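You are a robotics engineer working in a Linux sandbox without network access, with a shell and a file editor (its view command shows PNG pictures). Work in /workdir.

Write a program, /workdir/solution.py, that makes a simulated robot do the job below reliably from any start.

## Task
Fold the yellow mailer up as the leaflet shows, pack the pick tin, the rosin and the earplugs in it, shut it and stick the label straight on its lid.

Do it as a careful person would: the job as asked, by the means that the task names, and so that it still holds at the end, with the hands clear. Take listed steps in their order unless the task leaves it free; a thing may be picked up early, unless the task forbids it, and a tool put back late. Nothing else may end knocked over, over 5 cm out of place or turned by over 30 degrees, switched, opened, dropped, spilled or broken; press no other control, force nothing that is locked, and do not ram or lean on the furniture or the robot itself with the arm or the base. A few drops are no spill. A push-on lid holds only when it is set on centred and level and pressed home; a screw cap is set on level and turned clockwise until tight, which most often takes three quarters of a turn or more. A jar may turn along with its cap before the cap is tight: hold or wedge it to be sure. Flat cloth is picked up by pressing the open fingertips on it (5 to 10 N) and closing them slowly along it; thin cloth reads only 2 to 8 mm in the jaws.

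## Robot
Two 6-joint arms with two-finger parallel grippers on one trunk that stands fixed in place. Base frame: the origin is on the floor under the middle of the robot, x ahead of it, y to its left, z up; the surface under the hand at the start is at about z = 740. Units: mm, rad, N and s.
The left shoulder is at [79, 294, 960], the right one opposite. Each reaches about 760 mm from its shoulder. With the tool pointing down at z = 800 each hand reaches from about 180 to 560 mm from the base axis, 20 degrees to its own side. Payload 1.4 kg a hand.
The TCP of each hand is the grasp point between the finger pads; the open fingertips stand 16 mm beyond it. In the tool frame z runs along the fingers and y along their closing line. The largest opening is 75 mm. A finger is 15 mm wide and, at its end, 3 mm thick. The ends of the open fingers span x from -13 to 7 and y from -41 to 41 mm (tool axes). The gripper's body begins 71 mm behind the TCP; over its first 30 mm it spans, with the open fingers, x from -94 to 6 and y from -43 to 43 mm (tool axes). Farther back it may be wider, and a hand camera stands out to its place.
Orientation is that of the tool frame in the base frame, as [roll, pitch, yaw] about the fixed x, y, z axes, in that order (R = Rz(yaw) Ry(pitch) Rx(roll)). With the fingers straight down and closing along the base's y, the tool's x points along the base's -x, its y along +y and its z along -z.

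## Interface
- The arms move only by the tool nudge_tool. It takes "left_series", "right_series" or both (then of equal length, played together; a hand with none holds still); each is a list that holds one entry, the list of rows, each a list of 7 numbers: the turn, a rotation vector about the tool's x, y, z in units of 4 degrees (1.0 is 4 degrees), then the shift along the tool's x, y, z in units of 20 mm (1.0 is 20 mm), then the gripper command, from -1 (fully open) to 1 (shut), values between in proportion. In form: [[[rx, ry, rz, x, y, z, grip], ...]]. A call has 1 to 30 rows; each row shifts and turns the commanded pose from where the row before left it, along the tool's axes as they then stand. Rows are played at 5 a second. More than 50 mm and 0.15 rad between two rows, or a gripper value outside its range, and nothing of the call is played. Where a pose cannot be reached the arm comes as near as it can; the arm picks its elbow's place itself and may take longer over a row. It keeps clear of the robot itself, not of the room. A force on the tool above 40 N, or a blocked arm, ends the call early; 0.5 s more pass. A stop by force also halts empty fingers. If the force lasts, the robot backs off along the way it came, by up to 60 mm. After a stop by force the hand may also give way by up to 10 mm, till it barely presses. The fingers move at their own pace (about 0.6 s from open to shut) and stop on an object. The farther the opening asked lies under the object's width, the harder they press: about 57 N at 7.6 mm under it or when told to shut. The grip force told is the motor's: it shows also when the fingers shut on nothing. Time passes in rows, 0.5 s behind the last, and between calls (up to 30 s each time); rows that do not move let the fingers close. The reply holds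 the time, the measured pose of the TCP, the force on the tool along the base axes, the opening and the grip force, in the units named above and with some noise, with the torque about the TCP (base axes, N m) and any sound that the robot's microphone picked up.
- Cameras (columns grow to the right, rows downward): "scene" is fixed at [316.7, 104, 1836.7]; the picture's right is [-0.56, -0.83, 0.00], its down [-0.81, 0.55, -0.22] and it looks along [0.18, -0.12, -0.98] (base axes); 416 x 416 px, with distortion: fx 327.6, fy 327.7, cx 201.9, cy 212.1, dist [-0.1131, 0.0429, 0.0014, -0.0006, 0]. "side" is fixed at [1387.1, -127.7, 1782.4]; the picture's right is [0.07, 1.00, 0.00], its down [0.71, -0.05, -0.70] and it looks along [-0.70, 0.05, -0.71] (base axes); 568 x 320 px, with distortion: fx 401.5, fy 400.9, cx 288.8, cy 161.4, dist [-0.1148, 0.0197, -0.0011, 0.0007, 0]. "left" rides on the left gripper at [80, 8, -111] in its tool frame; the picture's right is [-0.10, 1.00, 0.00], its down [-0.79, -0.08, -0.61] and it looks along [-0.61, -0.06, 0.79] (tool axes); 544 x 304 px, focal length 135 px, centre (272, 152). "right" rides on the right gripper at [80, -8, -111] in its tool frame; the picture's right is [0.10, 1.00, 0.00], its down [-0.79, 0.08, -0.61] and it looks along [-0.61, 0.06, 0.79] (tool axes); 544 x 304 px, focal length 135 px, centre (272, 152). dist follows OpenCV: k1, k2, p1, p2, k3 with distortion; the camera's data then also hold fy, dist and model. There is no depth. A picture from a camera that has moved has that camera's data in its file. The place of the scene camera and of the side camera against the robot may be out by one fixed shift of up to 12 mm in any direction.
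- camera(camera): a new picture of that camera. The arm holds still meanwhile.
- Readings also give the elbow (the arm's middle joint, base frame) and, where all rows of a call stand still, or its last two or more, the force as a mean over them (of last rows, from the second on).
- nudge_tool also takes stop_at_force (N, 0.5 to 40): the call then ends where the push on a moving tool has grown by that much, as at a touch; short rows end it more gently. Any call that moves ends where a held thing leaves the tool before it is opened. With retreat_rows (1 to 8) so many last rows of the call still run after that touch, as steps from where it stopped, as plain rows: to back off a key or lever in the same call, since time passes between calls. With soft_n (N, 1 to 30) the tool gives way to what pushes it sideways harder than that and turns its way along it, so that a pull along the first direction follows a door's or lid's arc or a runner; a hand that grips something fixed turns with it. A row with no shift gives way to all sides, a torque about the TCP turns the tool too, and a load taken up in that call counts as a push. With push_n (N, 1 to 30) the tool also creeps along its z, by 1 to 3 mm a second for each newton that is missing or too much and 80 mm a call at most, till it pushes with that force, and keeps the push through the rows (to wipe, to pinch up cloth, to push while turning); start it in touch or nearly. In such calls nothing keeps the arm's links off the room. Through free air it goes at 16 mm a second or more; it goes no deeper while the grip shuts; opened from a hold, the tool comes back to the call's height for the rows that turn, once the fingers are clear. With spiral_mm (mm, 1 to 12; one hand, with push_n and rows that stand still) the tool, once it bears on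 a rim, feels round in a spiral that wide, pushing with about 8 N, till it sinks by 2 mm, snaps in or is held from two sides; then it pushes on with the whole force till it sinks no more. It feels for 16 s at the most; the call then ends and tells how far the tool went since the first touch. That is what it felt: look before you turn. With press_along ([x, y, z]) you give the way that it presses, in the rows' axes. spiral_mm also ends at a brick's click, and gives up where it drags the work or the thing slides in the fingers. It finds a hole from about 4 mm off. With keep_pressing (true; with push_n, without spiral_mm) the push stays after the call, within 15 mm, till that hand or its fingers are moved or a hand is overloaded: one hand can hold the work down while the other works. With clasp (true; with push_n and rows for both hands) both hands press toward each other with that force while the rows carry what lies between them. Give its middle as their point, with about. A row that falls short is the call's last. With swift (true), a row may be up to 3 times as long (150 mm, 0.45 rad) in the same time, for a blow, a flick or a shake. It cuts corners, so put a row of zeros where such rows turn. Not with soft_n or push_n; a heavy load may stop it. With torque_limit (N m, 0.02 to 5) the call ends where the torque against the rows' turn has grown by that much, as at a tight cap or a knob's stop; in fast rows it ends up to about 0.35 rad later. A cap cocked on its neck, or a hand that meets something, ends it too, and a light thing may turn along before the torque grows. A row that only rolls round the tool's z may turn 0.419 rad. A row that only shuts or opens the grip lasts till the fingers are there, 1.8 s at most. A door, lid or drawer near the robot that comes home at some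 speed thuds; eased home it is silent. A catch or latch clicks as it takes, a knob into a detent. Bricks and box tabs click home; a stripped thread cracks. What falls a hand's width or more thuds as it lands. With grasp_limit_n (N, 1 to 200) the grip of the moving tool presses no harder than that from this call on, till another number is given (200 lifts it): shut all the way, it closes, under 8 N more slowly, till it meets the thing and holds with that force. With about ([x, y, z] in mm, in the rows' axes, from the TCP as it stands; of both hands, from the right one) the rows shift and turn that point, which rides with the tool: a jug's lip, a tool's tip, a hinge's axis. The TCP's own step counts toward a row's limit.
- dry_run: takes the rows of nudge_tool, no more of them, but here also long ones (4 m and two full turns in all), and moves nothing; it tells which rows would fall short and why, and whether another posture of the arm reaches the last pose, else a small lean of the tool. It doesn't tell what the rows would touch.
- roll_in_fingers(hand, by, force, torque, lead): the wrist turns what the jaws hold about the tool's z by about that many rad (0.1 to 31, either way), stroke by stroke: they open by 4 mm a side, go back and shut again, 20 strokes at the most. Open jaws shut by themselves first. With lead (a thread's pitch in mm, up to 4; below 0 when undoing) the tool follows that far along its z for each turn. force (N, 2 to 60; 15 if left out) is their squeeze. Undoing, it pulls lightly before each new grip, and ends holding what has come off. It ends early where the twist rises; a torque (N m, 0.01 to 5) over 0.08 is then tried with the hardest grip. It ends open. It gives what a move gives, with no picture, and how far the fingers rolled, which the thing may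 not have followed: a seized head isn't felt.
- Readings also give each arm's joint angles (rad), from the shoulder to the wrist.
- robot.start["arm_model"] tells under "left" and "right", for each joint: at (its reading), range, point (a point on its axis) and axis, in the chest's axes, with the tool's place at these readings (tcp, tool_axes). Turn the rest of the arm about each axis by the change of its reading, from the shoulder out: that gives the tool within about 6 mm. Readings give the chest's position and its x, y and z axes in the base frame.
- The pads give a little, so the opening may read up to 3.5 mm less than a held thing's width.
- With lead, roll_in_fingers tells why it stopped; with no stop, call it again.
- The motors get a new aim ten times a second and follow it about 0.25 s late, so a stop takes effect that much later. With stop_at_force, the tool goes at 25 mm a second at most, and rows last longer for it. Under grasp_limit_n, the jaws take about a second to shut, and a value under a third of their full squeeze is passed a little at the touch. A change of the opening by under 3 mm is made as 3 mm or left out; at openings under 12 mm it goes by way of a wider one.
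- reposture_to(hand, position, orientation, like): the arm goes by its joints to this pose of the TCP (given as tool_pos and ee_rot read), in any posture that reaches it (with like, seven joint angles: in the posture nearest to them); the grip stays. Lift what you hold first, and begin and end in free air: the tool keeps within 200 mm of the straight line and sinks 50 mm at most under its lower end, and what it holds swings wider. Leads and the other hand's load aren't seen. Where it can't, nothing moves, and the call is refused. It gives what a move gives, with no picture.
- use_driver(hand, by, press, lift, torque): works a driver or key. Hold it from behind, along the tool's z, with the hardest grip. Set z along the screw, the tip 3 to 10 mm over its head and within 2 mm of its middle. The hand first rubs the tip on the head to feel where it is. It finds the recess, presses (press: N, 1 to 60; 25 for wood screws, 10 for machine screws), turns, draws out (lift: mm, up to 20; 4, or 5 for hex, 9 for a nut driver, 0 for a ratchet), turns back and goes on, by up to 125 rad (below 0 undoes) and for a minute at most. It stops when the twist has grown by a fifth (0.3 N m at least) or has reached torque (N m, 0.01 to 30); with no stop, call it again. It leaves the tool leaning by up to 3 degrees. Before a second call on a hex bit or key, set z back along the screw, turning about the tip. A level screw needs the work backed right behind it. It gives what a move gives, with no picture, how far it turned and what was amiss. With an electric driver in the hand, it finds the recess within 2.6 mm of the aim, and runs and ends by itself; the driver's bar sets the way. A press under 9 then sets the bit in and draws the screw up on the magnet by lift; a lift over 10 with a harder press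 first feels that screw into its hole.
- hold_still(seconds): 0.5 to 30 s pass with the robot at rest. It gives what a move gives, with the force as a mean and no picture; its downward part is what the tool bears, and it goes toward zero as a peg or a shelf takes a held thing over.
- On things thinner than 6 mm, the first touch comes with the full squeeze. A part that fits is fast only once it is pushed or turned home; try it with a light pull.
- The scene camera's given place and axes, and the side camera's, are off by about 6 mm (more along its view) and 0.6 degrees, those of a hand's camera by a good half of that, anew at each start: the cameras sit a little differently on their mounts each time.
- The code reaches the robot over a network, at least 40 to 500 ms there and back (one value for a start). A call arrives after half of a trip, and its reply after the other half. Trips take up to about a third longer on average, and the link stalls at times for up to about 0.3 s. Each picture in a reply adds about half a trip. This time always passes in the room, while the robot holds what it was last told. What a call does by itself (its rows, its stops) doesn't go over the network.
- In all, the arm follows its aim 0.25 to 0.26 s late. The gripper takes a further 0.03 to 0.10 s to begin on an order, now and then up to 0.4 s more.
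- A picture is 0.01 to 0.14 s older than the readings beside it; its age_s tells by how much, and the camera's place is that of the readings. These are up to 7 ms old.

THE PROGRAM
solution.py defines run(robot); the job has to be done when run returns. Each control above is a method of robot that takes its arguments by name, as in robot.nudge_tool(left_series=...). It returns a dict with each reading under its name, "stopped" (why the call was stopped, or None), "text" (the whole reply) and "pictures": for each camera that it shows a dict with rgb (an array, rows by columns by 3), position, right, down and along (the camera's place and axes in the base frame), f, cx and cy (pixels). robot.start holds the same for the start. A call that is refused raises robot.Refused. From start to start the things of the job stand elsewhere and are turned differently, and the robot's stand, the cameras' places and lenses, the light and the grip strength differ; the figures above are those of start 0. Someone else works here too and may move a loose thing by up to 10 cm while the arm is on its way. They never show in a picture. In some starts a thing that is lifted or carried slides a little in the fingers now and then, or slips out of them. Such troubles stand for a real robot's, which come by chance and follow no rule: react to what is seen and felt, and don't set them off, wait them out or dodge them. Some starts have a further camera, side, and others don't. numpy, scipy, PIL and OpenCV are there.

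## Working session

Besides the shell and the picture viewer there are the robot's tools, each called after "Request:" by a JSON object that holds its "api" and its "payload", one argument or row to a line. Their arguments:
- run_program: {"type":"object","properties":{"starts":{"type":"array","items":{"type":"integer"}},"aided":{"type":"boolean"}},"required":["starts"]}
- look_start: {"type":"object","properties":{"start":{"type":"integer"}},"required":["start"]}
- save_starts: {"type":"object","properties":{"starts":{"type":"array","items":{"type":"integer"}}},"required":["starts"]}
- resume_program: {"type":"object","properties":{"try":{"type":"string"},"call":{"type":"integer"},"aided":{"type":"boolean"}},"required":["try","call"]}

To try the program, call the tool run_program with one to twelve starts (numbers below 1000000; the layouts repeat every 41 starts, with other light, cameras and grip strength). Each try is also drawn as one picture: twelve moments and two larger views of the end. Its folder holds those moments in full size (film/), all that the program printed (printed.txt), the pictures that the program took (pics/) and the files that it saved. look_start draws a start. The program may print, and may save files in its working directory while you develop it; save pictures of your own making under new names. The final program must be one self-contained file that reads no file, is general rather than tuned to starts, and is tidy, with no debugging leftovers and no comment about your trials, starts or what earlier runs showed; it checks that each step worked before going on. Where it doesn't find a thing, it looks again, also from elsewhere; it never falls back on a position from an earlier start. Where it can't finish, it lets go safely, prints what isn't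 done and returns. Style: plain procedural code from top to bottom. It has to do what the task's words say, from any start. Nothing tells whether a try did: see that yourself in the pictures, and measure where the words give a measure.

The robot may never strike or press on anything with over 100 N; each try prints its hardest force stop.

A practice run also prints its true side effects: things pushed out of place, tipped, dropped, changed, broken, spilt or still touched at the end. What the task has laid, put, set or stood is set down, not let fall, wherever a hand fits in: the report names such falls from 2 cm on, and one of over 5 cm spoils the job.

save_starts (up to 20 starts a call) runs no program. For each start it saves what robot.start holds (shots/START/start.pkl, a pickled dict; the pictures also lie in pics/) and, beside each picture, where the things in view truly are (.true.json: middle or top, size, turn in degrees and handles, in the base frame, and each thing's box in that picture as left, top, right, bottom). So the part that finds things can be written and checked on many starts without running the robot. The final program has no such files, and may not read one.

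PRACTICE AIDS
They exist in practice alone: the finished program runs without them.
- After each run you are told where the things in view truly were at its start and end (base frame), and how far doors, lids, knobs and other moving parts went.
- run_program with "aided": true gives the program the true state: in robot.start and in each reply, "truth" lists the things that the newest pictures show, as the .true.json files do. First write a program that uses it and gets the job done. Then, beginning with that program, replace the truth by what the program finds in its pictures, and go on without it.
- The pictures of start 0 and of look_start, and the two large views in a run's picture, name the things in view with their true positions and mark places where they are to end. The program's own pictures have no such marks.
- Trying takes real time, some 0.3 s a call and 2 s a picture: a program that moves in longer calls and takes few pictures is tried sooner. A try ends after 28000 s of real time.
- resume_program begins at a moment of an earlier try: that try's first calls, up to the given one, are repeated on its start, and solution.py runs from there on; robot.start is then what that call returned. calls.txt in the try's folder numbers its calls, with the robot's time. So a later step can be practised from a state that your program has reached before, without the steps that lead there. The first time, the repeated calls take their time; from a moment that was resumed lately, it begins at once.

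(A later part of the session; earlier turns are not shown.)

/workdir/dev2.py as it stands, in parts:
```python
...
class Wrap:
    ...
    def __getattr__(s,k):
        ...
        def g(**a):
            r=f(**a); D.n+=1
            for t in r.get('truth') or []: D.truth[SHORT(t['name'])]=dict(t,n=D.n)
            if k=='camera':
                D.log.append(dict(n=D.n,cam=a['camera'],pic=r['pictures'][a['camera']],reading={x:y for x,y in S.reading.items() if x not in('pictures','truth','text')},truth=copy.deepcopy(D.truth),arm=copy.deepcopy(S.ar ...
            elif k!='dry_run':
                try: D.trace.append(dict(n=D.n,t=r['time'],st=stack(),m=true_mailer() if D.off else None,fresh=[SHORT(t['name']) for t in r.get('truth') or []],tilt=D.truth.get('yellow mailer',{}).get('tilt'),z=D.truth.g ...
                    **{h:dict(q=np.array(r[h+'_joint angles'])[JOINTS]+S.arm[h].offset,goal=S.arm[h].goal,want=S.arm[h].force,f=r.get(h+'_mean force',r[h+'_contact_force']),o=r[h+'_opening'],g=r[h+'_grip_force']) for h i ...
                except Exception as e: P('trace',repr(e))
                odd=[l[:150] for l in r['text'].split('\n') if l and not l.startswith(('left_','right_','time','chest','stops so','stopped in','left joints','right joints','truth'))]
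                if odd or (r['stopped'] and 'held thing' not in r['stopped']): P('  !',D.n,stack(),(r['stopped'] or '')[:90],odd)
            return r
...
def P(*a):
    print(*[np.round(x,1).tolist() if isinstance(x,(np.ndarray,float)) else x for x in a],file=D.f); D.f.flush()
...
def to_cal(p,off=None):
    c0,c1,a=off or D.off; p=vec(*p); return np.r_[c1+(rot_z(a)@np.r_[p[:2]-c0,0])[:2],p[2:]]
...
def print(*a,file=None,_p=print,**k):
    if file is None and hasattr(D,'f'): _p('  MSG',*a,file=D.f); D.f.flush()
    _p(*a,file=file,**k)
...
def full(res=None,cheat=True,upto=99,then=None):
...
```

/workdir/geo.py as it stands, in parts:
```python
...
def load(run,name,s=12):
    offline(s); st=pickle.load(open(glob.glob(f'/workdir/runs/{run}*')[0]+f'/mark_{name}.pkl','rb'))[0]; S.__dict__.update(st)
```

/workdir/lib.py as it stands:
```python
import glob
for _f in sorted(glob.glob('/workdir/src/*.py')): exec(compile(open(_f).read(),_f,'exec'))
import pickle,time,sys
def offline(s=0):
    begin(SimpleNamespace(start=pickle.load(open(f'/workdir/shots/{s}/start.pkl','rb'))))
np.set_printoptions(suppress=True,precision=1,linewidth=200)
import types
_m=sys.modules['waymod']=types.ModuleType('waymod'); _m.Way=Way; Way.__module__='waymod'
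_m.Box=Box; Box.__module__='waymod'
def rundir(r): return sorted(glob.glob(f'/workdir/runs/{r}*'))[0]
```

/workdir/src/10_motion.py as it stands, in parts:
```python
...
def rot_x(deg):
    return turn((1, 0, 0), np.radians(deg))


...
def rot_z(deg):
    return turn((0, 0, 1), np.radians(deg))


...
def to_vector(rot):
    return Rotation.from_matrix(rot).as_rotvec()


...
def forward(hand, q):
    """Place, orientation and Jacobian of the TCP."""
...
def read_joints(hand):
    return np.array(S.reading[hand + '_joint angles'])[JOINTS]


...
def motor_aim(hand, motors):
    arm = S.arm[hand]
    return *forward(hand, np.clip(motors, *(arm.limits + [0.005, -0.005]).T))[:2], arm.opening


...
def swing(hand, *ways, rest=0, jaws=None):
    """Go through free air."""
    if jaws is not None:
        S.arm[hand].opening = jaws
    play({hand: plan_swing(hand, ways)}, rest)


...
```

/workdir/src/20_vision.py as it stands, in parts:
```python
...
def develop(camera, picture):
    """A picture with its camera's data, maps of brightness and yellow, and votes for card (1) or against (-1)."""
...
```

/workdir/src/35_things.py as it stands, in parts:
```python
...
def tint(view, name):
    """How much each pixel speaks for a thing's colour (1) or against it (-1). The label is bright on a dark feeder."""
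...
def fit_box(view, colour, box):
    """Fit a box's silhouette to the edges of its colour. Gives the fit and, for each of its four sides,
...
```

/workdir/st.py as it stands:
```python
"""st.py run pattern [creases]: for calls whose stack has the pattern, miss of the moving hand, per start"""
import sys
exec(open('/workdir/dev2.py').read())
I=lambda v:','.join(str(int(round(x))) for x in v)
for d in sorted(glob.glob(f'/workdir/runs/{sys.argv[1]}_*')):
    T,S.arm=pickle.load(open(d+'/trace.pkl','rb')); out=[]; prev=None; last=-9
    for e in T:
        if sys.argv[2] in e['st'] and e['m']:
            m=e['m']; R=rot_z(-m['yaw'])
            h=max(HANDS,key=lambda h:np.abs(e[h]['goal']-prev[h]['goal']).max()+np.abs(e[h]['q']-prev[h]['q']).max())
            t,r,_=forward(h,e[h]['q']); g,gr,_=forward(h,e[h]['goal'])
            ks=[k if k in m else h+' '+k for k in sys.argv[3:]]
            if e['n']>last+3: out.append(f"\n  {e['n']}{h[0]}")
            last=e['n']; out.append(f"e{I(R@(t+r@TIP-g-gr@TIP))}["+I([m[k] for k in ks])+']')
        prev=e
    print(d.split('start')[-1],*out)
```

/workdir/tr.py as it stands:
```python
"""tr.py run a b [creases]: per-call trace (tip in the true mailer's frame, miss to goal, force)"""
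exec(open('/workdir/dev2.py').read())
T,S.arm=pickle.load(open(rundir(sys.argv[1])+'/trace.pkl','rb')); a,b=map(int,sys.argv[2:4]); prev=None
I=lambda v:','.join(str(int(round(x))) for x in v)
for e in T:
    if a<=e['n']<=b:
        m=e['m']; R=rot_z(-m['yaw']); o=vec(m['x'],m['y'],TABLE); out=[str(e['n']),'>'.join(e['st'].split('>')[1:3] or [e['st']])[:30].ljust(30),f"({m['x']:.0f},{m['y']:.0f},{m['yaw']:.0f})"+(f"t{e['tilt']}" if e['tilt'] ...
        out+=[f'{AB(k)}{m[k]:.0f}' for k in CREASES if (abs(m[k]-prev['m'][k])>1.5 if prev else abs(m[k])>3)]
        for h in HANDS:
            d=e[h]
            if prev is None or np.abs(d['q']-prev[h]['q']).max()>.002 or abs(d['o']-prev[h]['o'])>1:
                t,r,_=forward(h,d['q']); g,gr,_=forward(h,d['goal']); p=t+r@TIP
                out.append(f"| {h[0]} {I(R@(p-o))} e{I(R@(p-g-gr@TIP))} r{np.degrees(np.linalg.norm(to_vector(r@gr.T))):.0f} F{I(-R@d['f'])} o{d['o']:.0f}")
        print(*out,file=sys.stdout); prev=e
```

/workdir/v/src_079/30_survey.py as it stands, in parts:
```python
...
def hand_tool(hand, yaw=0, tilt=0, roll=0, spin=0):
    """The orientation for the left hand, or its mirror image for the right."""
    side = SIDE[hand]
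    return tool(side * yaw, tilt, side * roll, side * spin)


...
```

```bash
cd /workdir; grep "^==" runs/087_start4/out.txt | tail -22; grep "^==" runs/087_start8/out.txt | sed -n 4,9p; python tr.py 087_start26 819 885 | cut -c1-200
```

```text
== 311 t559 r688 folding in the right front ear
== 330 t596 r728 folding in the right front ear
== 348 t644 r789 straightening the back wall
== 361 t675 r823 stage fold_sides
== 361 t675 r823 folding the left side
== 387 t724 r895 folding the left side
== 409 t772 r968 folding the left side
== 462 t884 r1155 folding the left side
== 494 t951 r1243 folding the right side
== 520 t1001 r1300 folding the right side
== 541 t1050 r1359 folding the right side
== 585 t1142 r1539 stage pack_items
== 585 t1142 r1539 packing the pick tin
== 619 t1195 r1623 packing the rosin
== 648 t1239 r1670 packing the earplugs
== 686 t1293 r1721 stage shut_box
== 686 t1293 r1721 folding the left wing
== 711 t1347 r1795 folding the right wing
== 736 t1401 r1886 shutting the lid
== 782 t1469 r2009 shutting the lid
== 830 t1560 r2119 shutting the lid
== 852 t1595 r2146 shutting the lid
== 205 t361 r430 raising the front wall
== 266 t485 r581 stage fold_ears
== 266 t485 r581 folding in the left back ear
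== 319 t582 r695 folding in the right back ear
== 338 t634 r759 folding in the left front ear
== 355 t684 r825 folding in the right front ear
820 stick_label:65>put_at:175      (385,3,6) front89 back91 lid91 tuck88 LFE90 LBE90 LW89 LO90 LR86 LI94 RFE90 RBE90 RW90 RO90 RR82 RI97 | l 1,79,105 e-2,1,-4 r1 F1,-1,0 o0 | r -22,-215,156 e-1,-1,-4 
821 stick_label:65>put_at:175      (385,3,6) | r 6,-78,108 e2,0,-1 r0 F1,1,0 o0
822 stick_label:65>put_at:175      (385,3,6) | l -1,78,79 e-4,0,-5 r1 F1,-1,-1 o0 | r 1,-78,81 e-3,0,-3 r1 F0,0,0 o0
823 stick_label:65>put_at:175      (385,3,6) | l -1,79,76 e-4,1,2 r1 F-1,-2,-11 o0 | r 0,-78,77 e-3,-1,3 r1 F0,2,-11 o0
824 stick_label:65>put_at:175      (385,3,6) | l -2,77,77 e1,4,-1 r1 F-3,-3,-8 o0 | r 1,-83,76 e-5,0,-3 r1 F3,-2,-5 o0
825 stick_label:65>put_at:175      (383,-4,10) | l -2,77,77 e0,3,-1 r1 F-5,-3,-7 o0 | r 0,-83,76 e-5,-1,-3 r1 F5,-2,-5 o0
826 stick_label:65>put_at:175      (385,-10,14) | l -4,76,77 e1,1,-1 r1 F-5,-1,-7 o0 | r 1,-84,76 e0,-3,-3 r0 F3,-1,-6 o0
827 stick_label:65>put_at:175      (384,-13,15) | l -4,76,77 e5,3,-1 r1 F-5,-2,-6 o0 | r 2,-84,76 e-1,0,-3 r0 F3,-1,-5 o0
828 stick_label:65>put_at:175      (380,-23,22) | l -3,77,77 e-3,1,-1 r1 F-4,-2,-7 o0 | r 2,-83,76 e0,-3,-3 r0 F5,-2,-6 o0
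829 stick_label:65>put_at:175      (380,-24,22) | l -5,76,77 e3,4,-1 r1 F-5,-3,-6 o0 | r 2,-84,76 e-1,0,-3 r1 F4,-2,-6 o0
830 stick_label:65>put_at:175      (380,-24,22) | l -5,75,77 e3,3,-1 r1 F-3,-4,-9 o0 | r 2,-84,76 e-1,0,-3 r1 F5,-2,-5 o0
831 stick_label:65>put_at:175      (378,-28,25) | l -4,76,78 e-4,1,0 r0 F-3,-1,-4 o0 | r 2,-84,76 e0,-3,-3 r1 F5,-2,-4 o0
832 stick_label:65>put_at:175      (378,-28,25) | l -4,76,77 e-4,1,-1 r1 F-3,-3,-5 o0
833 stick_label:65>put_at:175      (378,-28,25) | l -5,76,77 e-4,1,-1 r1 F-3,-3,-6 o0
834 stick_label:65>put_at:175      (378,-28,25) | l -3,76,78 e1,0,0 r0 F-2,1,-2 o0 | r 2,-82,78 e0,1,-1 r1 F2,-1,-1 o0
835 stick_label:65>put_at:175      (378,-28,25) | l -6,76,110 e-1,0,-3 r0 F-1,0,2 o0 | r 2,-83,112 e0,0,-2 r1 F0,0,1 o0
836 stick_label:65>put_at:176      (378,-28,25) | l 89,193,156 e-3,1,-4 r1 F0,1,-1 o75
837 stick_label:65>put_at:176      (378,-28,25) | r -89,-198,158 e1,0,-2 r1 F-2,0,0 o75
841 stick_label:66>peel_label:21   (378,-28,25) | r -51,-279,183 e1,-1,-3 r1 F3,-1,1 o75
843 stick_label:66>peel_label:22   (378,-28,25) | l 89,194,156 e-3,2,-4 r1 F-1,1,0 o75 | r -88,-231,102 e-1,1,-2 r1 F-2,1,-1 o42
845 stick_label:66>peel_label:24   (378,-28,25) | r -70,-256,68 e2,-1,-2 r0 F2,-1,-2 o42
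846 stick_label:66>peel_label:25   (378,-28,25) | r -70,-255,69 e1,0,-1 r0 F-2,0,0 o42
847 stick_label:66>peel_label:25   (378,-28,25) | r -72,-256,70 e0,-1,0 r0 F-1,1,1 o42
848 stick_label:66>peel_label:26   (378,-28,25) | r -56,-272,95 e2,3,-3 r1 F0,-1,2 o42
849 stick_label:66>peel_label:27   (378,-28,25) | l 89,194,155 e-3,3,-5 r1 F1,1,0 o75 | r -55,-273,101 e3,2,2 r1 F-1,0,0 o42
850 stick_label:66>peel_label:27   (378,-28,25) | l 89,194,156 e-3,2,-4 r1 F-2,1,0 o75 | r -59,-275,95 e-1,0,-3 r1 F1,-1,-2 o42
851 stick_label:66>peel_label:27   (378,-28,25) | r -58,-274,96 e0,0,-3 r1 F0,0,1 o42
852 stick_label:66>peel_label:28   (378,-28,25) | r -64,-265,86 e2,-3,1 r1 F3,-1,-6 o2
853 stick_label:66>peel_label:30   (378,-28,25) | r -50,-282,175 e2,0,-1 r1 F0,-1,1 o0
855 stick_label:67>lay_label:46    (378,-28,25) | r 1,-23,173 e1,-2,-3 r1 F4,-1,0 o0
856 stick_label:67>lay_label:47    (378,-28,25) | r -2,-21,142 e-2,0,-4 r1 F0,-1,-1 o0
857 stick_label:67>lay_label:48    (378,-28,25) | r -3,-20,141 e-3,1,-4 r1 F-2,0,0 o0
858 stick_label:67>lay_label:48    (378,-28,25) | r -2,-24,145 e-1,-3,-1 r0 F1,1,2 o0
859 stick_label:67>lay_label:48    (378,-28,25) | r 2,-23,146 e3,-2,1 r0 F2,1,0 o0
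861 stick_label:67>lay_label:50    (384,-23,25) | r -23,-22,99 e10,1,13 r3 F2,1,-6 o0
863 stick_label:67>lay_label:53    (384,-23,25) | l 21,-15,109 e-2,0,-5 r1 F0,0,0 o0
864 stick_label:67>lay_label:53    (384,-23,25) | l 19,-14,85 e-4,1,-3 r1 F0,0,-1 o0 | r -23,-23,99 e10,1,13 r3 F2,1,-6 o0
865 stick_label:67>lay_label:53    (384,-23,25) | l 17,-13,80 e-6,2,1 r1 F1,-6,-20 o0 | r -23,-23,100 e10,0,13 r3 F1,0,-4 o0
866 stick_label:67>lay_label:54    (384,-23,25) | l 17,-13,80 e-6,2,2 r1 F2,-5,-20 o0 | r -24,-24,93 e-1,0,-2 r0 F2,0,0 o24
867 stick_label:67>lay_label:55    (384,-23,25) | l 17,-13,79 e-6,2,1 r1 F2,-4,-20 o0 | r -87,-25,92 e-3,-2,-2 r1 F-2,0,1 o24
868 stick_label:67>lay_label:56    (385,-23,25) | l 16,-13,79 e-6,2,1 r1 F1,-5,-20 o0 | r -97,-200,157 e1,-2,-3 r1 F2,-1,1 o24
869 stick_label:67>lay_label:57    (385,-24,25) | l 19,-15,85 e2,-3,6 r1 F0,-1,-4 o0
870 stick_label:67>lay_label:57    (385,-24,25) | l 16,-10,109 e0,1,-4 r1 F1,1,1 o0
871 stick_label:67>lay_label:59    (385,-24,25) | l -7,-25,107 e-1,2,-6 r1 F1,-3,-1 o0
872 stick_label:67>lay_label:59    (385,-24,25) | l -9,-24,83 e-3,2,-4 r1 F0,-2,-6 o0 | r -97,-200,157 e1,-3,-3 r1 F1,0,0 o24
873 stick_label:67>lay_label:59    (385,-24,25) | l -10,-23,80 e-5,3,2 r1 F1,-4,-17 o0
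874 stick_label:67>lay_label:60    (385,-24,25) | l -8,-24,83 e2,-1,5 r1 F-1,-1,-5 o0 | r -96,-200,157 e2,-3,-3 r1 F2,-1,0 o24
875 stick_label:67>lay_label:60    (385,-24,25) | l -10,-22,106 e0,1,-6 r1 F0,0,1 o0 | r -96,-200,157 e1,-3,-3 r1 F2,-1,0 o24
876 stick_label:67>lay_label:59    (385,-24,25) | l -39,-26,109 e-3,0,-4 r0 F0,2,0 o0
877 stick_label:67>lay_label:59    (385,-24,25) | l -39,-24,83 e-3,2,-5 r1 F0,-1,-4 o0
878 stick_label:67>lay_label:59    (385,-24,25) | l -40,-23,80 e-4,3,3 r1 F0,-2,-19 o0
879 stick_label:67>lay_label:60    (385,-24,25) | l -40,-25,83 e0,-1,6 r1 F0,1,-4 o0
880 stick_label:67>lay_label:60    (385,-24,25) | l -41,-21,106 e-2,2,-6 r1 F0,-1,2 o0
881 attempt:79><lambda             (385,-24,25) | l 81,194,157 e-3,1,-3 r1 F0,1,-1 o75
882 attempt:79><lambda             (385,-24,25) | r -96,-201,157 e1,-4,-3 r1 F1,0,0 o75
```

```bash
cd /workdir; cat mont.py; python mont.py 087_start26 844,854,860,862,883,884 2>&1 | tail -3
```

```text
"""mont.py run sel [t|m|v]: montage; sel = slice of the log or call numbers; overlay: truth, model before, vision"""
exec(open('/workdir/dev2.py').read())
def montage(sel,how='',cols=3,path='/workdir/v/m.png'):
    Ts=[]
    for e in sel:
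        S.reading=e['reading']; S.arm=e['arm']; v=develop(e['cam'],e['pic']); im=(255*(e['pic']['rgb']/255)**.75).astype('u1').copy(); M=np.float32([[1,0,0],[0,1,0]])
        if e['cam'] in('side','scene'):
            m=e['mailer'] or dict(x=380,y=0); u=project(v,vec(m['x']+20,m['y'],800)); k=2.2*400/v.focus[0]*np.linalg.norm(v.place-(380,0,800))/1200
            M=np.float32([[k,0,272-k*u[0]],[0,k,152-k*u[1]]]); im=cv2.warpAffine(im,M,(544,304),flags=cv2.INTER_CUBIC)
        if how and e['mailer']:
            m=e['fit'] if how=='v' else true_mailer(e['truth'],e['off'],e['mailer']) if how=='t' else e['mailer']
            for u in outline_in(v,m)[2]@M[:,:2].T+M[:,2]:
                if 0<=u[0]<543 and 0<=u[1]<303: im[int(round(u[1])),int(round(u[0]))]=(0,0,255)
        cv2.putText(im,f"{e['n']} {e['cam']} {e['tag']}",(3,15),0,.5,(0,255,255)); Ts.append(im)
    n=cols if len(Ts)>4 or len(Ts)==3 else min(2,len(Ts))
    while len(Ts)%n: Ts.append(Ts[0]*0)
    cv2.imwrite(path,np.vstack([np.hstack(Ts[i:i+n]) for i in range(0,len(Ts),n)])[...,::-1])
def load_log(run): return pickle.load(open(sorted(glob.glob(f'/workdir/runs/{run}*'))[0]+'/log.pkl','rb'))
if sys.argv[0].endswith('mont.py'):
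    L=load_log(sys.argv[1]); a=sys.argv[2]
    montage(eval('L['+a+']') if ':' in a else [e for e in L if str(e['n']) in a.split(',')],(sys.argv+[''])[3])
```

View /workdir/v/m.png

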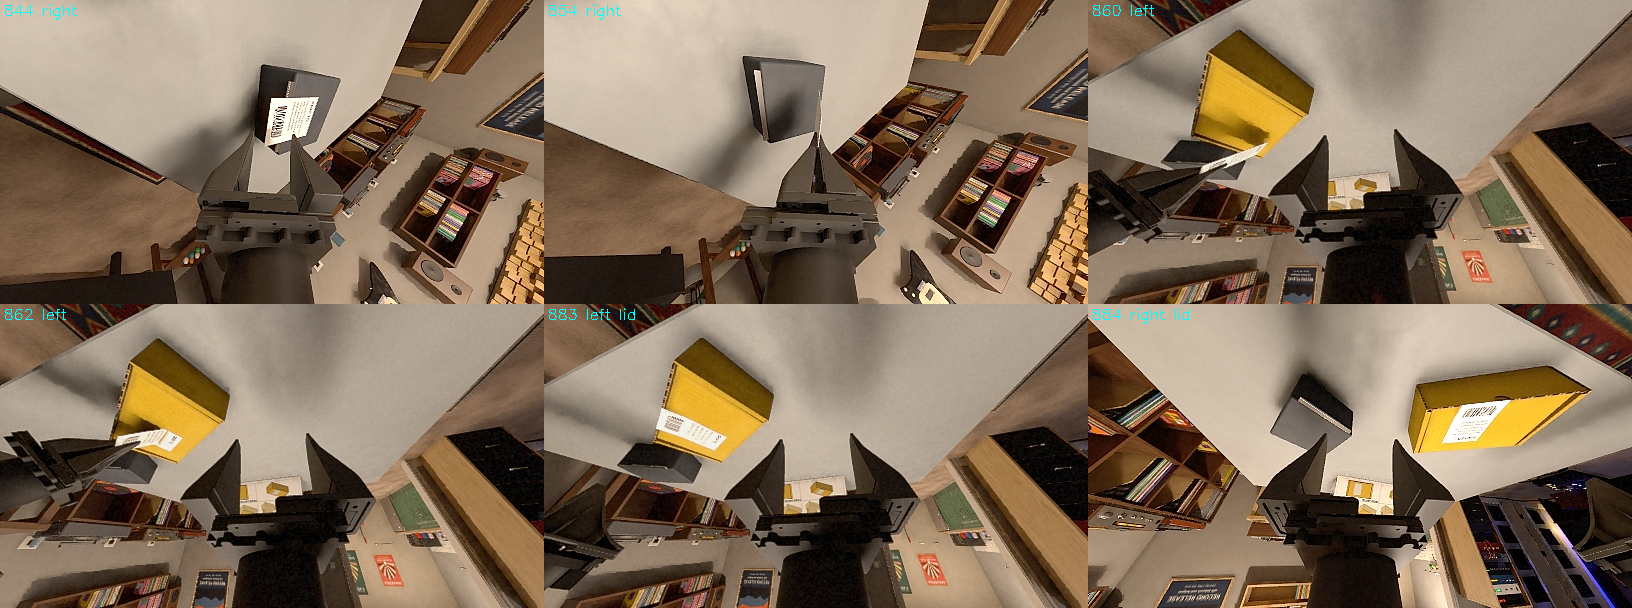

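```bash
cd /workdir; grep -n "^LABEL\|^TOP\|^HEIGHT\|^CARD\|^FEEDER" src/*.py; cat > /tmp/q.py <<'EOF'
exec(open('/workdir/dev2.py').read())
I=lambda v:','.join(str(int(round(x))) for x in v)
for d in sorted(glob.glob('/workdir/runs/08[3-7]_*')):
    try: T,S.arm=pickle.load(open(d+'/trace.pkl','rb'))
    except Exception: continue
    out=[]
    es=[e for e in T if 'lay_label' in e['st']]
    if not es: continue
    prev=None
    for e in es[:9]:
        m=e['m']; R=rot_z(-m['yaw']); o=vec(m['x'],m['y'],TABLE); h='right'; dd=e[h]
        t,r,_=forward(h,dd['q']); g,gr,_=forward(h,dd['goal']); p=t+r@TIP
        if prev is not None and np.abs(dd['goal']-prev['right']['goal']).max()>.02 and len(out)<2:
            L=e['things'].get('label'); lp=r.T@(to_cal(L['centre'],pickle.load(open(glob.glob(d+'/mark_*')[0],'rb'))[3])-t)
            out.append(f"{e['n']} tip{I(R@(p-o))} e{I(R@(p-g-gr@TIP))} F{I(-R@dd['f'])} box{m['x']-es[0]['m']['x']:.0f} lab{I(lp)}")
        prev=e
    print(d.split('/')[-1],*out,[l for l in open(d+'/out.txt') if '; label' in l][-1].split('; ')[-1].strip())
EOF
python /tmp/q.py
```

```text
src/20_vision.py:6:CARD = 3.0
src/20_vision.py:8:TOP = HEIGHT + 1                            # of the shut lid
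src/35_things.py:6:LABEL, FEEDER = (90, 64, 0), (124, 124, 76)
src/35_things.py:7:LABEL_HEIGHT = 75
src/70_label.py:5:LABEL_PLACE = (0, -20)      # its middle in the mailer's frame
083_start0 714 tip0,-19,144 e-1,1,-2 F0,0,-2 box0 lab-1,-3,42 717 tip-24,-21,85 e-1,-1,-1 F-1,1,-1 box0 lab-2,24,32 label [1.0, -23.0, 75.0] yaw -1.0 tilt 2
084_start14 889 tip4,-20,143 e0,-2,-2 F0,1,-1 box0 lab-5,-4,46 894 tip-17,-21,90 e4,-2,3 F0,0,-1 box0 lab-5,22,37 label [9.0, -26.0, 75.0] yaw -1.0 tilt 2
084_start19 788 tip0,-19,143 e-1,-1,-3 F0,0,-2 box0 lab1,0,44 791 tip-25,-18,85 e-1,0,-2 F0,1,-2 box0 lab0,26,35 label [4.0, -18.0, 75.0] yaw -1.0 tilt 2
084_start22 695 tip1,-20,142 e-2,0,-3 F1,1,-1 box0 lab0,-2,39 700 tip-21,-21,92 e3,1,5 F1,1,-4 box2 lab0,23,32 label [3.0, -21.0, 83.0] yaw 0.0 tilt 6
084_start26 822 tip-1,-20,140 e-4,1,-6 F1,-1,-1 box0 lab2,-6,36 826 tip-24,-22,83 e-2,-1,-4 F0,0,-1 box0 lab2,21,26 label [-5.0, -19.0, 75.0] yaw 0.0 tilt 2
084_start36 731 tip1,-20,149 e-2,0,4 F1,0,-1 box0 lab-413,-180,-38 735 tip-25,-21,89 e-2,-1,3 F0,0,-1 box0 lab-412,-121,-66 label [-169.0, -433.0, 74.0] yaw -26.0 tilt 1
084_start5 851 tip-1,-21,144 e-4,-1,-2 F1,1,-1 box0 lab-2,-5,45 854 tip-22,-21,88 e0,-1,1 F0,1,-2 box0 lab-2,22,36 label [4.0, -24.0, 75.0] yaw 0.0 tilt 2
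085_start10 730 tip-1,-22,142 e-2,0,-3 F0,0,-1 box0 lab0,-6,44 733 tip-23,-21,88 e0,1,1 F1,0,-3 box0 lab0,21,34 label [1.0, -21.0, 75.0] yaw 1.0 tilt 2
085_start12 721 tip-2,-20,141 e-2,0,-5 F0,0,-2 box0 lab-2,-3,44 726 tip-23,-21,87 e2,-1,0 F0,1,-3 box0 lab-3,23,35 label [3.0, -24.0, 77.0] yaw 0.0 tilt 1
085_start17 799 tip-2,-16,143 e-3,1,-3 F1,0,0 box0 lab3,-3,40 802 tip-25,-16,85 e-1,1,-2 F-1,1,-1 box0 lab3,24,32 label [0.0, -14.0, 75.0] yaw -1.0 tilt 2
085_start2 714 tip-2,-21,142 e-2,0,-4 F0,-1,-1 box0 lab-3,-2,40 717 tip-27,-22,87 e-2,-1,0 F-1,0,-1 box0 lab-2,24,31 label [-2.0, -25.0, 75.0] yaw 0.0 tilt 2
085_start22 711 tip-1,-19,141 e-2,0,-5 F1,1,-1 box0 lab1,-2,41 714 tip-25,-20,86 e-2,0,0 F0,1,-3 box0 lab1,24,31 label [0.0, -19.0, 75.0] yaw 0.0 tilt 2
085_start29 700 tip-2,-20,142 e-3,-1,-3 F1,-1,-1 box0 lab-1,-5,42 703 tip-25,-19,86 e0,-1,0 F-1,1,-2 box1 lab-2,21,31 label [-2.0, -21.0, 75.0] yaw 0.0 tilt 2
085_start33 717 tip-2,-19,142 e-3,1,-3 F0,1,0 box0 lab0,-4,42 720 tip-26,-18,85 e-2,1,-1 F0,1,-2 box0 lab-1,24,32 label [-1.0, -20.0, 75.0] yaw 0.0 tilt 2
085_start36 706 tip-6,-18,142 e-4,2,-3 F0,0,-1 box0 lab0,-2,43 711 tip-31,-19,85 e-4,0,-2 F0,0,-2 box0 lab-1,26,32 label [-3.0, -20.0, 75.0] yaw -1.0 tilt 2
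085_start7 722 tip-1,-20,140 e-3,-2,-6 F0,0,-1 box0 lab-3,-6,36 726 tip-22,-19,86 e1,0,0 F0,1,-2 box0 lab-3,21,26 label [-4.0, -21.0, 75.0] yaw -1.0 tilt 2
085_start8 785 tip-6,-17,140 e-5,1,-5 F-1,0,-1 box0 lab0,-3,44 789 tip-26,-18,88 e0,1,1 F0,1,-3 box0 lab0,24,35 label [1.0, -17.0, 86.0] yaw 0.0 tilt 9
087_start1 747 tip-2,-22,141 e-2,-1,-5 F0,0,0 box0 lab0,-4,44 752 tip-25,-22,86 e-1,-1,-1 F0,0,-2 box0 lab0,22,33 label [-1.0, -22.0, 75.0] yaw 0.0 tilt 2
087_start11 761 tip-1,-21,141 e-3,0,-5 F-1,1,-1 box0 lab-4,-6,39 764 tip-24,-22,85 e-2,-1,-2 F0,1,-1 box0 lab-4,21,27 label [-4.0, -26.0, 75.0] yaw -1.0 tilt 2
087_start14 819 tip-2,-19,143 e-3,-1,-3 F-1,0,-1 box0 lab-5,-4,43 822 tip-26,-18,86 e-2,-1,-1 F-1,1,-1 box0 lab-5,24,32 label [-2.0, -24.0, 75.0] yaw -1.0 tilt 2
087_start19 829 tip-5,-17,139 e-3,0,-7 F0,0,-1 box0 lab3,-1,38 833 tip-30,-18,83 e-3,0,-4 F0,1,-2 box0 lab2,26,29 label [-6.0, -16.0, 79.0] yaw 0.0 tilt 1
087_start26 856 tip-2,-21,142 e-2,0,-4 F0,-1,-1 box0 lab1,-3,32 861 tip-23,-22,99 e10,1,13 F2,1,-6 box6 lab0,11,28 label [-16.0, -22.0, 75.0] yaw -1.0 tilt 2
087_start30 722 tip-3,-19,141 e-4,-2,-5 F1,0,-2 box0 lab2,-1,43 727 tip-27,-20,84 e-2,-2,-2 F0,1,-2 box-0 lab1,27,34 label [1.0, -18.0, 76.0] yaw 0.0 tilt 1
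087_start38 867 tip-6,-25,142 e-4,-2,-4 F0,0,-1 box0 lab6,-4,41 872 tip-29,-25,86 e-1,-2,0 F1,0,-3 box1 lab4,24,32 label [-5.0, -23.0, 75.0] yaw 2.0 tilt 2
087_start5 785 tip-2,-21,142 e-3,0,-4 F-1,-1,-2 box0 lab-2,-5,37 790 tip-26,-23,83 e-2,-2,-4 F0,1,-1 box0 lab-1,22,27 label [-6.0, -24.0, 75.0] yaw 0.0 tilt 2
```

```bash
cd /workdir; grep -H "saw label" runs/087_*/out.txt | sed 's/runs.087_//;s/.out.txt//' ; cat src/35_things.py; python st.py 087 peel_label | cut -c1-200
```

```text
start1:   saw label [383.0, -370.0] yaw -11 err [-1.4, -3.6] 0.7
start1:   saw label [384.0, -371.0] yaw -11 err [-0.2, -4.8] 0.7
start11:   saw label [350.0, -529.0] yaw 26 err [-3.7, -7.7] 0.7
start11:   saw label [349.0, -529.0] yaw 26 err [-4.7, -7.1] 0.6
start14:   saw label [401.0, -470.0] yaw -1 err [-1.9, -2.2] -0.0
start14:   saw label [402.0, -470.0] yaw -1 err [-1.0, -2.0] 0.1
start19:   saw label [339.0, -345.0] yaw 10 err [-6.9, -2.1] -0.2
start19:   saw label [339.0, -347.0] yaw 10 err [-7.1, -4.3] -0.6
start24:   saw label [312.0, -364.0] yaw 26 err [-16.8, -2.1] 0.6
start26:   saw label [450.0, -301.0] yaw -28 err [-1.6, -2.7] 0.3
start26:   saw label [449.0, -305.0] yaw -28 err [-1.7, -6.1] -0.2
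start3:   saw label [470.0, -514.0] yaw -12 err [1.4, -4.8] -0.2
start30:   saw label [389.0, -396.0] yaw -3 err [-7.6, -2.4] -0.1
start30:   saw label [390.0, -396.0] yaw -4 err [-7.3, -2.9] -0.9
start38:   saw label [376.0, -449.0] yaw -33 err [-4.5, -5.5] 0.3
start38:   saw label [375.0, -450.0] yaw -33 err [-5.8, -5.9] 0.6
start4:   saw label [381.0, -409.0] yaw 18 err [-1.9, -5.5] -0.3
start5:   saw label [369.0, -476.0] yaw 12 err [-1.7, -4.9] -0.2
start5:   saw label [368.0, -477.0] yaw 12 err [-2.4, -5.1] -0.2
start8:   saw label [479.0, -542.0] yaw 18 err [2.2, -3.1] 0.6


# ---------------------------------------------------------------- the things to pack and the label

ITEMS = {'rosin': (72, 44, 16), 'earplugs': (74, 46, 17), 'pick tin': (95, 57, 16)}
LABEL, FEEDER = (90, 64, 0), (124, 124, 76)
LABEL_HEIGHT = 75


def table_colour(view):
    x, y = np.meshgrid(np.arange(300, 600, 15), np.arange(-450, 450, 15))
    pixels = project(view, np.dstack([x, y, np.full(x.shape, TABLE)]))
    colours = np.dstack([sample(plane, pixels) for plane in np.moveaxis(view.rgb, 2, 0)]).reshape(-1, 3)
    grey = colours[colours.min(axis=1) > np.maximum(40, 0.65 * colours.max(axis=1))]
    return np.median(grey, axis=0) if len(grey) > 20 else vec(120, 115, 110)


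def tint(view, name):
    """How much each pixel speaks for a thing's colour (1) or against it (-1). The label is bright on a dark feeder."""
    red, green, blue = np.moveaxis(view.rgb / table_colour(view), 2, 0)
    if name == 'label':
        return ((np.minimum(green, blue) - 0.8) / 0.3).clip(-1, 2.5)
    own, rest = {'pick tin': (red, green + np.abs(green - blue)), 'earplugs': (green, np.maximum(red, blue)),
                 'rosin': (blue, np.maximum(red, green))}[name]
    return ((own - rest) / (own + 0.2) / 0.1 - 1).clip(-1, 1)


def corners_of(box):
    """The corners of a box's top."""
    signs = np.array([(1, 1, 1), (-1, 1, 1), (-1, -1, 1), (1, -1, 1)])
    return box.middle + signs * box.size / 2 @ rot_z(box.yaw).T


def fit_box(view, colour, box):
    """Fit a box's silhouette to the edges of its colour. Gives the fit and, for each of its four sides,
    the share of it that agrees."""
    def moved(change):
        return Box(box.middle + (*change[:2], 0), box.yaw + change[2], box.size)

    def edge_pixels(change, onward=0.0):
        corners, shares = corners_of(moved(change)), np.linspace(0.22, 0.78, 10)[:, None, None] + onward
        sides = np.roll(corners, -1, axis=0) - corners
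        shown = (np.cross(sides, UP) * (view.place - corners)).sum(axis=1) > 0
        return project(view, (corners + shares * sides - np.outer(shown, UP) * box.size[2]).reshape(-1, 3))

    def residual(change):
        return (((edge_pixels(change) - pixels) * normals).sum(axis=1) + change[3]) * (strength > 0.4)

    change = np.zeros(4)
    for reach in (6, 4, 2.5, 2):
        pixels, steps = edge_pixels(change), np.arange(-reach - 1.5, reach + 1.6, 0.5)
        normals = unit(edge_pixels(change, 0.01) - pixels)[:, ::-1] * (1, -1)
        normals *= np.sign(((pixels - pixels.mean(axis=0)) * normals).sum(axis=1))[:, None]
        amount = sample(colour, pixels[:, None] + normals[:, None] * (steps[:, None] + change[3]))
        shift, strength = peak(np.nan_to_num(amount[:, :-4] - amount[:, 4:]).clip(0), steps[2:-2], reach)
        pixels = pixels + normals * (shift[:, None] + change[3])
        change, _ = least_squares(residual, change, vec(10, 10, 10, 0.5), reach / 3, rounds=2)
    return moved(change), ((strength > 0.4) & (np.abs(residual(change)) < 1.2)).reshape(-1, 4).mean(axis=0)


def find_label(view):
    """Seek the label by the dark top of the feeder round it. Gives its box, or None, and whether that is exact."""
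    def outlines(yaw):
        half = [(45, 32), (-15, 32), (-15, 58), (92, 58)]
        return [np.array(mirrored(half)) @ rot_z(yaw)[:2, :2].T]

    dark = ((0.65 - view.bright / table_colour(view)[:2].mean()) / 0.15).clip(-1, 1) * view.free
    votes = np.nan_to_num(top_view(view, dark, TABLE + LABEL_HEIGHT, 3))
    score, x, y, yaw = best_place(votes, 3, outlines, range(-90, 90, 4), 15)
    box, agree = fit_box(view, tint(view, 'label'), Box(vec(x, y, TABLE + LABEL_HEIGHT), yaw, LABEL))
    return box if score > 0.35 else None, score > 0.45 and np.sort(agree)[1] > 0.65


def sharp_edges(view, name):
    """How much each pixel speaks for the outline of a tin that lies on its lid and shows bare metal."""
    shade = np.log(cv2.GaussianBlur(view.bright, (0, 0), 0.8) + 20)
    edges = (cv2.morphologyEx(shade, cv2.MORPH_GRADIENT, np.ones((3, 3))) / 0.04 - 1).clip(0, 3)
    foreign = view.yellow | ~view.free | np.any([tint(view, other) > 0.8 for other in ITEMS if other != name], axis=0)
    return np.where(cv2.dilate(cv2.medianBlur(foreign.astype(np.uint8), 5), np.ones((5, 5))), 0, edges)


def find_thing(view, name, near, within, upturned=False):
    """Seek a thing within so far of a place on what it lies on. Gives its box, or None, and whether that is exact."""
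    def outlines(yaw):
        corners = corners_of(Box(np.zeros(3), yaw, size + 6 * upturned))
        inner = corners_of(Box(np.zeros(3), yaw, size - 8))
        return [np.vstack([corners, corners[0], inner[0], inner[::-1]]) if upturned else corners]

    size = vec(*LABEL if name == 'label' else ITEMS[name])
    colour, height = sharp_edges(view, name) if upturned else tint(view, name), near[2] + size[2]
    counts = top_view(view, colour * ((view.bright > 45) | (colour > 0) | (name == 'label')), height, 3)
    votes = cv2.morphologyEx(np.nan_to_num(counts).clip(-1, 3 if upturned else 1), cv2.MORPH_CLOSE, np.ones((1, 1) if upturned else (6, 6)))
    rows, columns = np.indices(votes.shape)
    votes[np.hypot(3 * rows - near[0], 3 * columns - 700 - near[1]) > within + 60] = 0
    score, x, y, yaw = best_place(votes, 3, outlines, range(-90, 90, 6), 4 if upturned else 12)
    box, agree = fit_box(view, colour, Box(vec(x, y, height - size[2] / 2), yaw, size))
    return box._replace(yaw=wrap(box.yaw, 180)) if score > 0.5 else None, score > 0.58 and np.sort(agree)[1] > 0.65


def find_item(view, name, near, within):
    """Seek an item by its colour and, if it has fallen, also by its outline."""
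    box, exact = find_thing(view, name, near, within)
    if not exact and name in S.fallen:
        upturned, sure = find_thing(view, name, near, min(within, 110), upturned=True)
        return (upturned, sure) if sure or not box else (box, exact)
    return box, exact
1 
  735r e-1,-1,0[] e-1,-1,1[] e-1,1,-2[] e0,0,1[] e0,-1,3[] e0,1,0[] e1,0,0[] e0,-1,3[]
11 
  746r e0,-2,-2[] e1,1,-4[] e0,1,-3[] e1,0,-3[] e0,3,-2[] e1,-5,3[] e2,0,-2[] e1,-2,1[] e0,0,0[] e4,1,-4[] e3,-1,-1[]
14 
  806r e-1,-2,-2[] e0,0,-4[] e-1,1,-3[] e-1,-1,-1[] e-1,3,-2[] e1,-3,2[] e1,0,0[] e0,1,-1[] e2,-1,0[]
19 
  813r e-1,-1,-4[] e-1,0,-2[] e-4,4,-3[] e-2,4,-1[] e-3,3,-3[] e0,1,0[] e-1,-2,-1[] e-1,-2,2[] e-3,4,-5[] e0,-1,0[] e-3,1,-4[] e0,0,-1[]
24
26 
  841r e1,-1,-3[] e-1,1,-2[] e2,-1,-2[] e1,0,-1[] e0,-1,0[] e2,3,-3[] e3,2,2[] e-1,0,-3[] e0,0,-3[] e2,-3,1[] e2,0,-1[]
3
30 
  706r e-1,-2,-2[] e-1,-2,0[] e-1,-2,-3[] e1,-1,-1[] e-2,0,-1[] e-1,1,-2[] e0,-2,-1[] e2,-1,3[] e-1,0,-4[] e-1,1,-4[] e-2,0,-2[] e1,-2,0[]
38 
  854r e-1,-1,-2[] e0,1,0[] e0,0,-2[] e0,-2,2[] e0,-2,1[] e0,1,-2[] e0,-1,0[] e0,-1,1[] e0,-2,0[]
4
5 
  771r e0,-1,2[] e0,2,-1[] e0,3,-3[] e-1,-2,-2[] e0,0,1[] e0,-2,0[] e0,1,-1[] e0,0,-1[] e0,1,-3[] e1,1,1[]
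8
```

```bash
cd /workdir; cat > /tmp/q.py <<'EOF'
exec(open('/workdir/mont.py').read())
I=lambda v:','.join(str(int(round(x))) for x in v)
rows=[]
for d in sorted(glob.glob('/workdir/runs/08[3-7]_*')):
    try: T,arm=pickle.load(open(d+'/trace.pkl','rb'))
    except Exception: continue
    es=[e for e in T if 'lay_label' in e['st']]
    if not es: continue
    L=pickle.load(open(d+'/log.pkl','rb')); ps=[e for e in L if e['by']=='peel_label']
    if not ps: continue
    e=es[1]; S.arm=arm; t,r,_=forward('right',e['right']['q']); lp=r.T@(to_cal(e['things']['label']['centre'],ps[0]['off'])-t)
    p=ps[0]; S.reading=p['reading']; S.arm=p['arm']; v=develop(p['cam'],p['pic']); lab=p['things']['label']
    b,ag=fit_box(v,tint(v,'label'),lab); b,ag=fit_box(v,tint(v,'label'),b)
    dd=rot_z(-lab.yaw)@(b.middle-lab.middle)
    g=[x for x in T if 'peel_label:28' in x['st']]
    gp=''
    if g:
        t,r,_=forward('right',g[0]['right']['q']); gp=I(rot_z(-lab.yaw)@(t-lab.middle))
    if abs(lp[0])<20: rows.append([*lp,*dd[:2]])
    print(d.split('/')[-1],'lab',I(lp),'refit',I(dd[:2]),round(b.yaw-lab.yaw,1),ag,'tcp',gp)
np.set_printoptions(precision=2); print(np.corrcoef(np.array(rows).T))
EOF
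python /tmp/q.py
```

```text
083_start0 lab -1,-3,42 refit -4,0 -0.0 [1. 1. 1. 1.] tcp -8,0,114
084_start14 lab -5,-4,46 refit 1,-3 0.5 [1.  1.  0.9 1. ] tcp -8,-1,117
084_start19 lab 1,0,44 refit -4,5 0.1 [1. 1. 1. 1.] tcp -9,0,113
084_start22 lab 0,-2,39 refit -1,0 0.2 [1. 1. 1. 1.] tcp -8,-2,111
084_start26 lab 2,-6,36 refit -3,1 -0.7 [1.  1.  0.7 1. ] tcp -8,1,108
084_start36 lab -413,-180,-38 refit -4,1 0.1 [1. 1. 1. 1.] tcp -11,-1,119
084_start5 lab -2,-5,45 refit -5,3 0.5 [1. 1. 1. 1.] tcp -11,-1,115
085_start10 lab 0,-6,44 refit 1,0 0.4 [1. 1. 1. 1.] tcp -33,1,22
085_start12 lab -2,-3,44 refit -1,0 -0.1 [1. 1. 1. 1.] tcp -33,2,22
085_start17 lab 3,-3,40 refit -5,4 -0.3 [1. 1. 1. 1.] tcp -33,1,19
085_start2 lab -3,-2,40 refit -1,-1 -0.3 [1. 1. 1. 1.] tcp -35,1,20
085_start22 lab 1,-2,41 refit -1,0 0.1 [1. 1. 1. 1.] tcp -34,1,20
085_start29 lab -1,-5,42 refit 0,1 0.2 [1. 1. 1. 1.] tcp -33,0,20
085_start33 lab 0,-4,42 refit 0,-4 0.0 [1. 1. 1. 1.] tcp -33,0,21
085_start36 lab 0,-2,43 refit -2,1 -0.1 [1. 1. 1. 1.] tcp -35,1,20
085_start7 lab -3,-6,36 refit 3,-5 0.4 [1.  1.  0.8 1. ] tcp -30,0,20
085_start8 lab 0,-3,44 refit 0,-1 0.3 [1. 1. 1. 1.] tcp -35,-2,23
087_start1 lab 0,-4,44 refit 0,1 -0.2 [1. 1. 1. 1.] tcp -32,0,21
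087_start11 lab -4,-6,39 refit 5,-4 0.8 [1.  1.  0.9 1. ] tcp -29,1,18
087_start14 lab -5,-4,43 refit 1,-4 0.3 [1.  1.  0.9 1. ] tcp -33,1,20
087_start19 lab 3,-1,38 refit -4,5 -0.0 [1. 1. 1. 1.] tcp -36,0,18
087_start26 lab 1,-3,32 refit -2,3 -1.0 [1.  1.  0.8 1. ] tcp -29,0,22
087_start30 lab 2,-1,43 refit -2,3 0.1 [1. 1. 1. 1.] tcp -34,-1,20
087_start38 lab 6,-4,41 refit -5,3 -0.8 [1. 1. 1. 1.] tcp -32,-1,23
087_start5 lab -2,-5,37 refit -5,4 0.3 [1. 1. 1. 1.] tcp -33,1,18
[[ 1.    0.34 -0.21 -0.59  0.65]
 [ 0.34  1.    0.2  -0.39  0.42]
 [-0.21  0.2   1.    0.09 -0.12]
 [-0.59 -0.39  0.09  1.   -0.85]
 [ 0.65  0.42 -0.12 -0.85  1.  ]]
```

```bash
cd /workdir; cat > solution.py <<'EOF'
exec(open('/workdir/dev2.py').read())
def test():
    def miss(h):
        t,r,_=forward(h,read_joints(h)); g,gr,_=forward(h,S.arm[h].goal); return np.round(t-g,1).tolist(),round(float(np.degrees(np.linalg.norm(to_vector(r@gr.T)))),2)
    ws=lambda h:[Way(vec(380,SIDE[h]*y,z),hand_tool(h,*a)) for y,z,a in((215,900,(-10,20)),(240,930,(-25,5)),(260,940,(-15,10)))]
    def tour(tag):
        for h in HANDS:
            o=[]
            for w in ws(h)+ws(h)[:1]: swing(h,w,rest=2); o.append(miss(h))
            P(tag,h,o)
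    tour('synced')
    for h in HANDS:
        t,r=S.arm[h].aim[:2]; S.arm[h].aim=(t+(8,0,-12),r@rot_x(3))
    tour('off')
    for h in HANDS:
        t,r=S.arm[h].aim[:2]; t0=S.reading['time']
        S.reading=S.robot.reposture_to(hand=h,position=t.tolist(),orientation=Rotation.from_matrix(r).as_euler('xyz').tolist(),like=S.reading[h+'_joint angles'])
        P(h,S.reading['time']-t0,miss(h),S.reading['text'][:300].replace('\n',' | '))
    tour('reposture')
    for h in HANDS:
        t,r=S.arm[h].aim[:2]; S.arm[h].aim=(t+(8,0,-12),r@rot_x(3))
    tour('off')
    for h in HANDS:
        S.arm[h].aim=motor_aim(h,read_joints(h)+S.arm[h].drift*STICTION)[:2]
    tour('estimate')
run=full(then=test)
EOF
```

```text
(no output)
```

Request:
{"api": "run_program", "payload": {
  "starts": [4],
  "aided": true
}}

```text
start 4: the program ran to its end; ended at 75 s after 42 calls; force stops 0; side effects: none; picture: runs/088_start4/film.png
truly, at the start (base frame, mm): yellow mailer middle [441.0, -37.0, 741.0], turned -57.0 degrees; pick tin middle [345.0, 313.0, 748.0], turned -84.0 degrees; yellow mailer inside top [444.0, -35.0, 743.0], turned -57.0 degrees; rosin middle [521.0, 333.0, 748.0], turned -46.0 degrees; earplugs middle [428.0, 282.0, 748.0], turned -91.0 degrees; label middle [386.0, -393.0, 815.0], turned -70.0 degrees; yellow mailer front wall middle [361.0, -89.0, 741.0], turned to 0.0 degrees (shut 90.0, open 0.0); yellow mailer left front ear middle [292.0, 17.0, 741.0], turned to -0.0 degrees (shut 90.0, open 0.0); yellow mailer right front ear middle [431.0, -194.0, 741.0], turned to -0.0 degrees (shut 90.0, open 0.0); yellow mailer left outer wall middle [364.0, 81.0, 741.0], turned to -0.0 degrees (shut 90.0, open 0.0); yellow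 mailer left wall top middle [342.0, 115.0, 741.0], turned to 0.0 degrees (shut 90.0, open 0.0); yellow mailer left inner wall middle [320.0, 148.0, 741.0], turned to 0.0 degrees (shut 90.0, open 0.0); yellow mailer right outer wall middle [518.0, -154.0, 741.0], turned to -0.0 degrees (shut 90.0, open 0.0); yellow mailer back wall middle [521.0, 16.0, 741.0], turned to -0.0 degrees (shut 90.0, open 0.0); yellow mailer left back ear middle [451.0, 121.0, 741.0], turned to 0.0 degrees (shut 90.0, open 0.0); yellow mailer right wall top middle [540.0, -188.0, 741.0], turned to 0.0 degrees (shut 90.0, open 0.0)
truly, at the end (base frame, mm): yellow mailer middle [441.0, -37.0, 741.0], turned -57.0 degrees; pick tin middle [345.0, 313.0, 748.0], turned -84.0 degrees; yellow mailer inside top [444.0, -35.0, 743.0], turned -57.0 degrees; rosin middle [521.0, 333.0, 748.0], turned -46.0 degrees; earplugs middle [428.0, 282.0, 748.0], turned -91.0 degrees; label middle [386.0, -393.0, 815.0], turned -70.0 degrees; yellow mailer right front ear middle [431.0, -194.0, 741.0], turned to -0.0 degrees (shut 90.0, open 0.0); yellow mailer left inner wall middle [320.0, 148.0, 741.0], turned to 0.0 degrees (shut 90.0, open 0.0); yellow mailer left wall top middle [342.0, 115.0, 741.0], turned to 0.0 degrees (shut 90.0, open 0.0); yellow mailer left back ear middle [451.0, 121.0, 741.0], turned to 0.0 degrees (shut 90.0, open 0.0); yellow mailer front wall middle [361.0, -89.0, 741.0], turned to 0.0 degrees (shut 90.0, open 0.0); label feeder middle [422.0, -380.0, 777.0], turned -70.0 degrees; yellow mailer left outer wall middle [364.0, 81.0, 741.0], turned to -0.0 degrees (shut 90.0, open 0.0); yellow mailer right outer wall middle [518.0, -154.0, 741.0], turned to -0.0 degrees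 (shut 90.0, open 0.0); yellow mailer right wall top middle [540.0, -188.0, 741.0], turned to 0.0 degrees (shut 90.0, open 0.0); yellow mailer left lid wing middle [534.0, 167.0, 741.0], turned to 0.0 degrees (shut 90.0, open 0.0)
truly, parts that move: yellow mailer front wall turns from 90 (shut) to 0 (open) degrees: 0 at the start, 0 to 0 on the way, 0 at the end; yellow mailer left front ear turns from 90 (shut) to 0 (open) degrees: -0 at the start, -0 to -0 on the way, -0 at the end; yellow mailer right front ear turns from 90 (shut) to 0 (open) degrees: -0 at the start, -0 to -0 on the way, -0 at the end; yellow mailer left outer wall turns from 90 (shut) to 0 (open) degrees: -0 at the start, -0 to -0 on the way, -0 at the end; yellow mailer left wall top turns from 90 (shut) to 0 (open) degrees: 0 at the start, 0 to 0 on the way, 0 at the end; yellow mailer left inner wall turns from 90 (shut) to 0 (open) degrees: 0 at the start, 0 to 0 on the way, 0 at the end; yellow mailer right outer wall turns from 90 (shut) to 0 (open) degrees: -0 at the start, -0 to -0 on the way, -0 at the end; yellow mailer back wall turns from 90 (shut) to 0 (open) degrees: -0 at the start, -0 to -0 on the way, -0 at the end
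```

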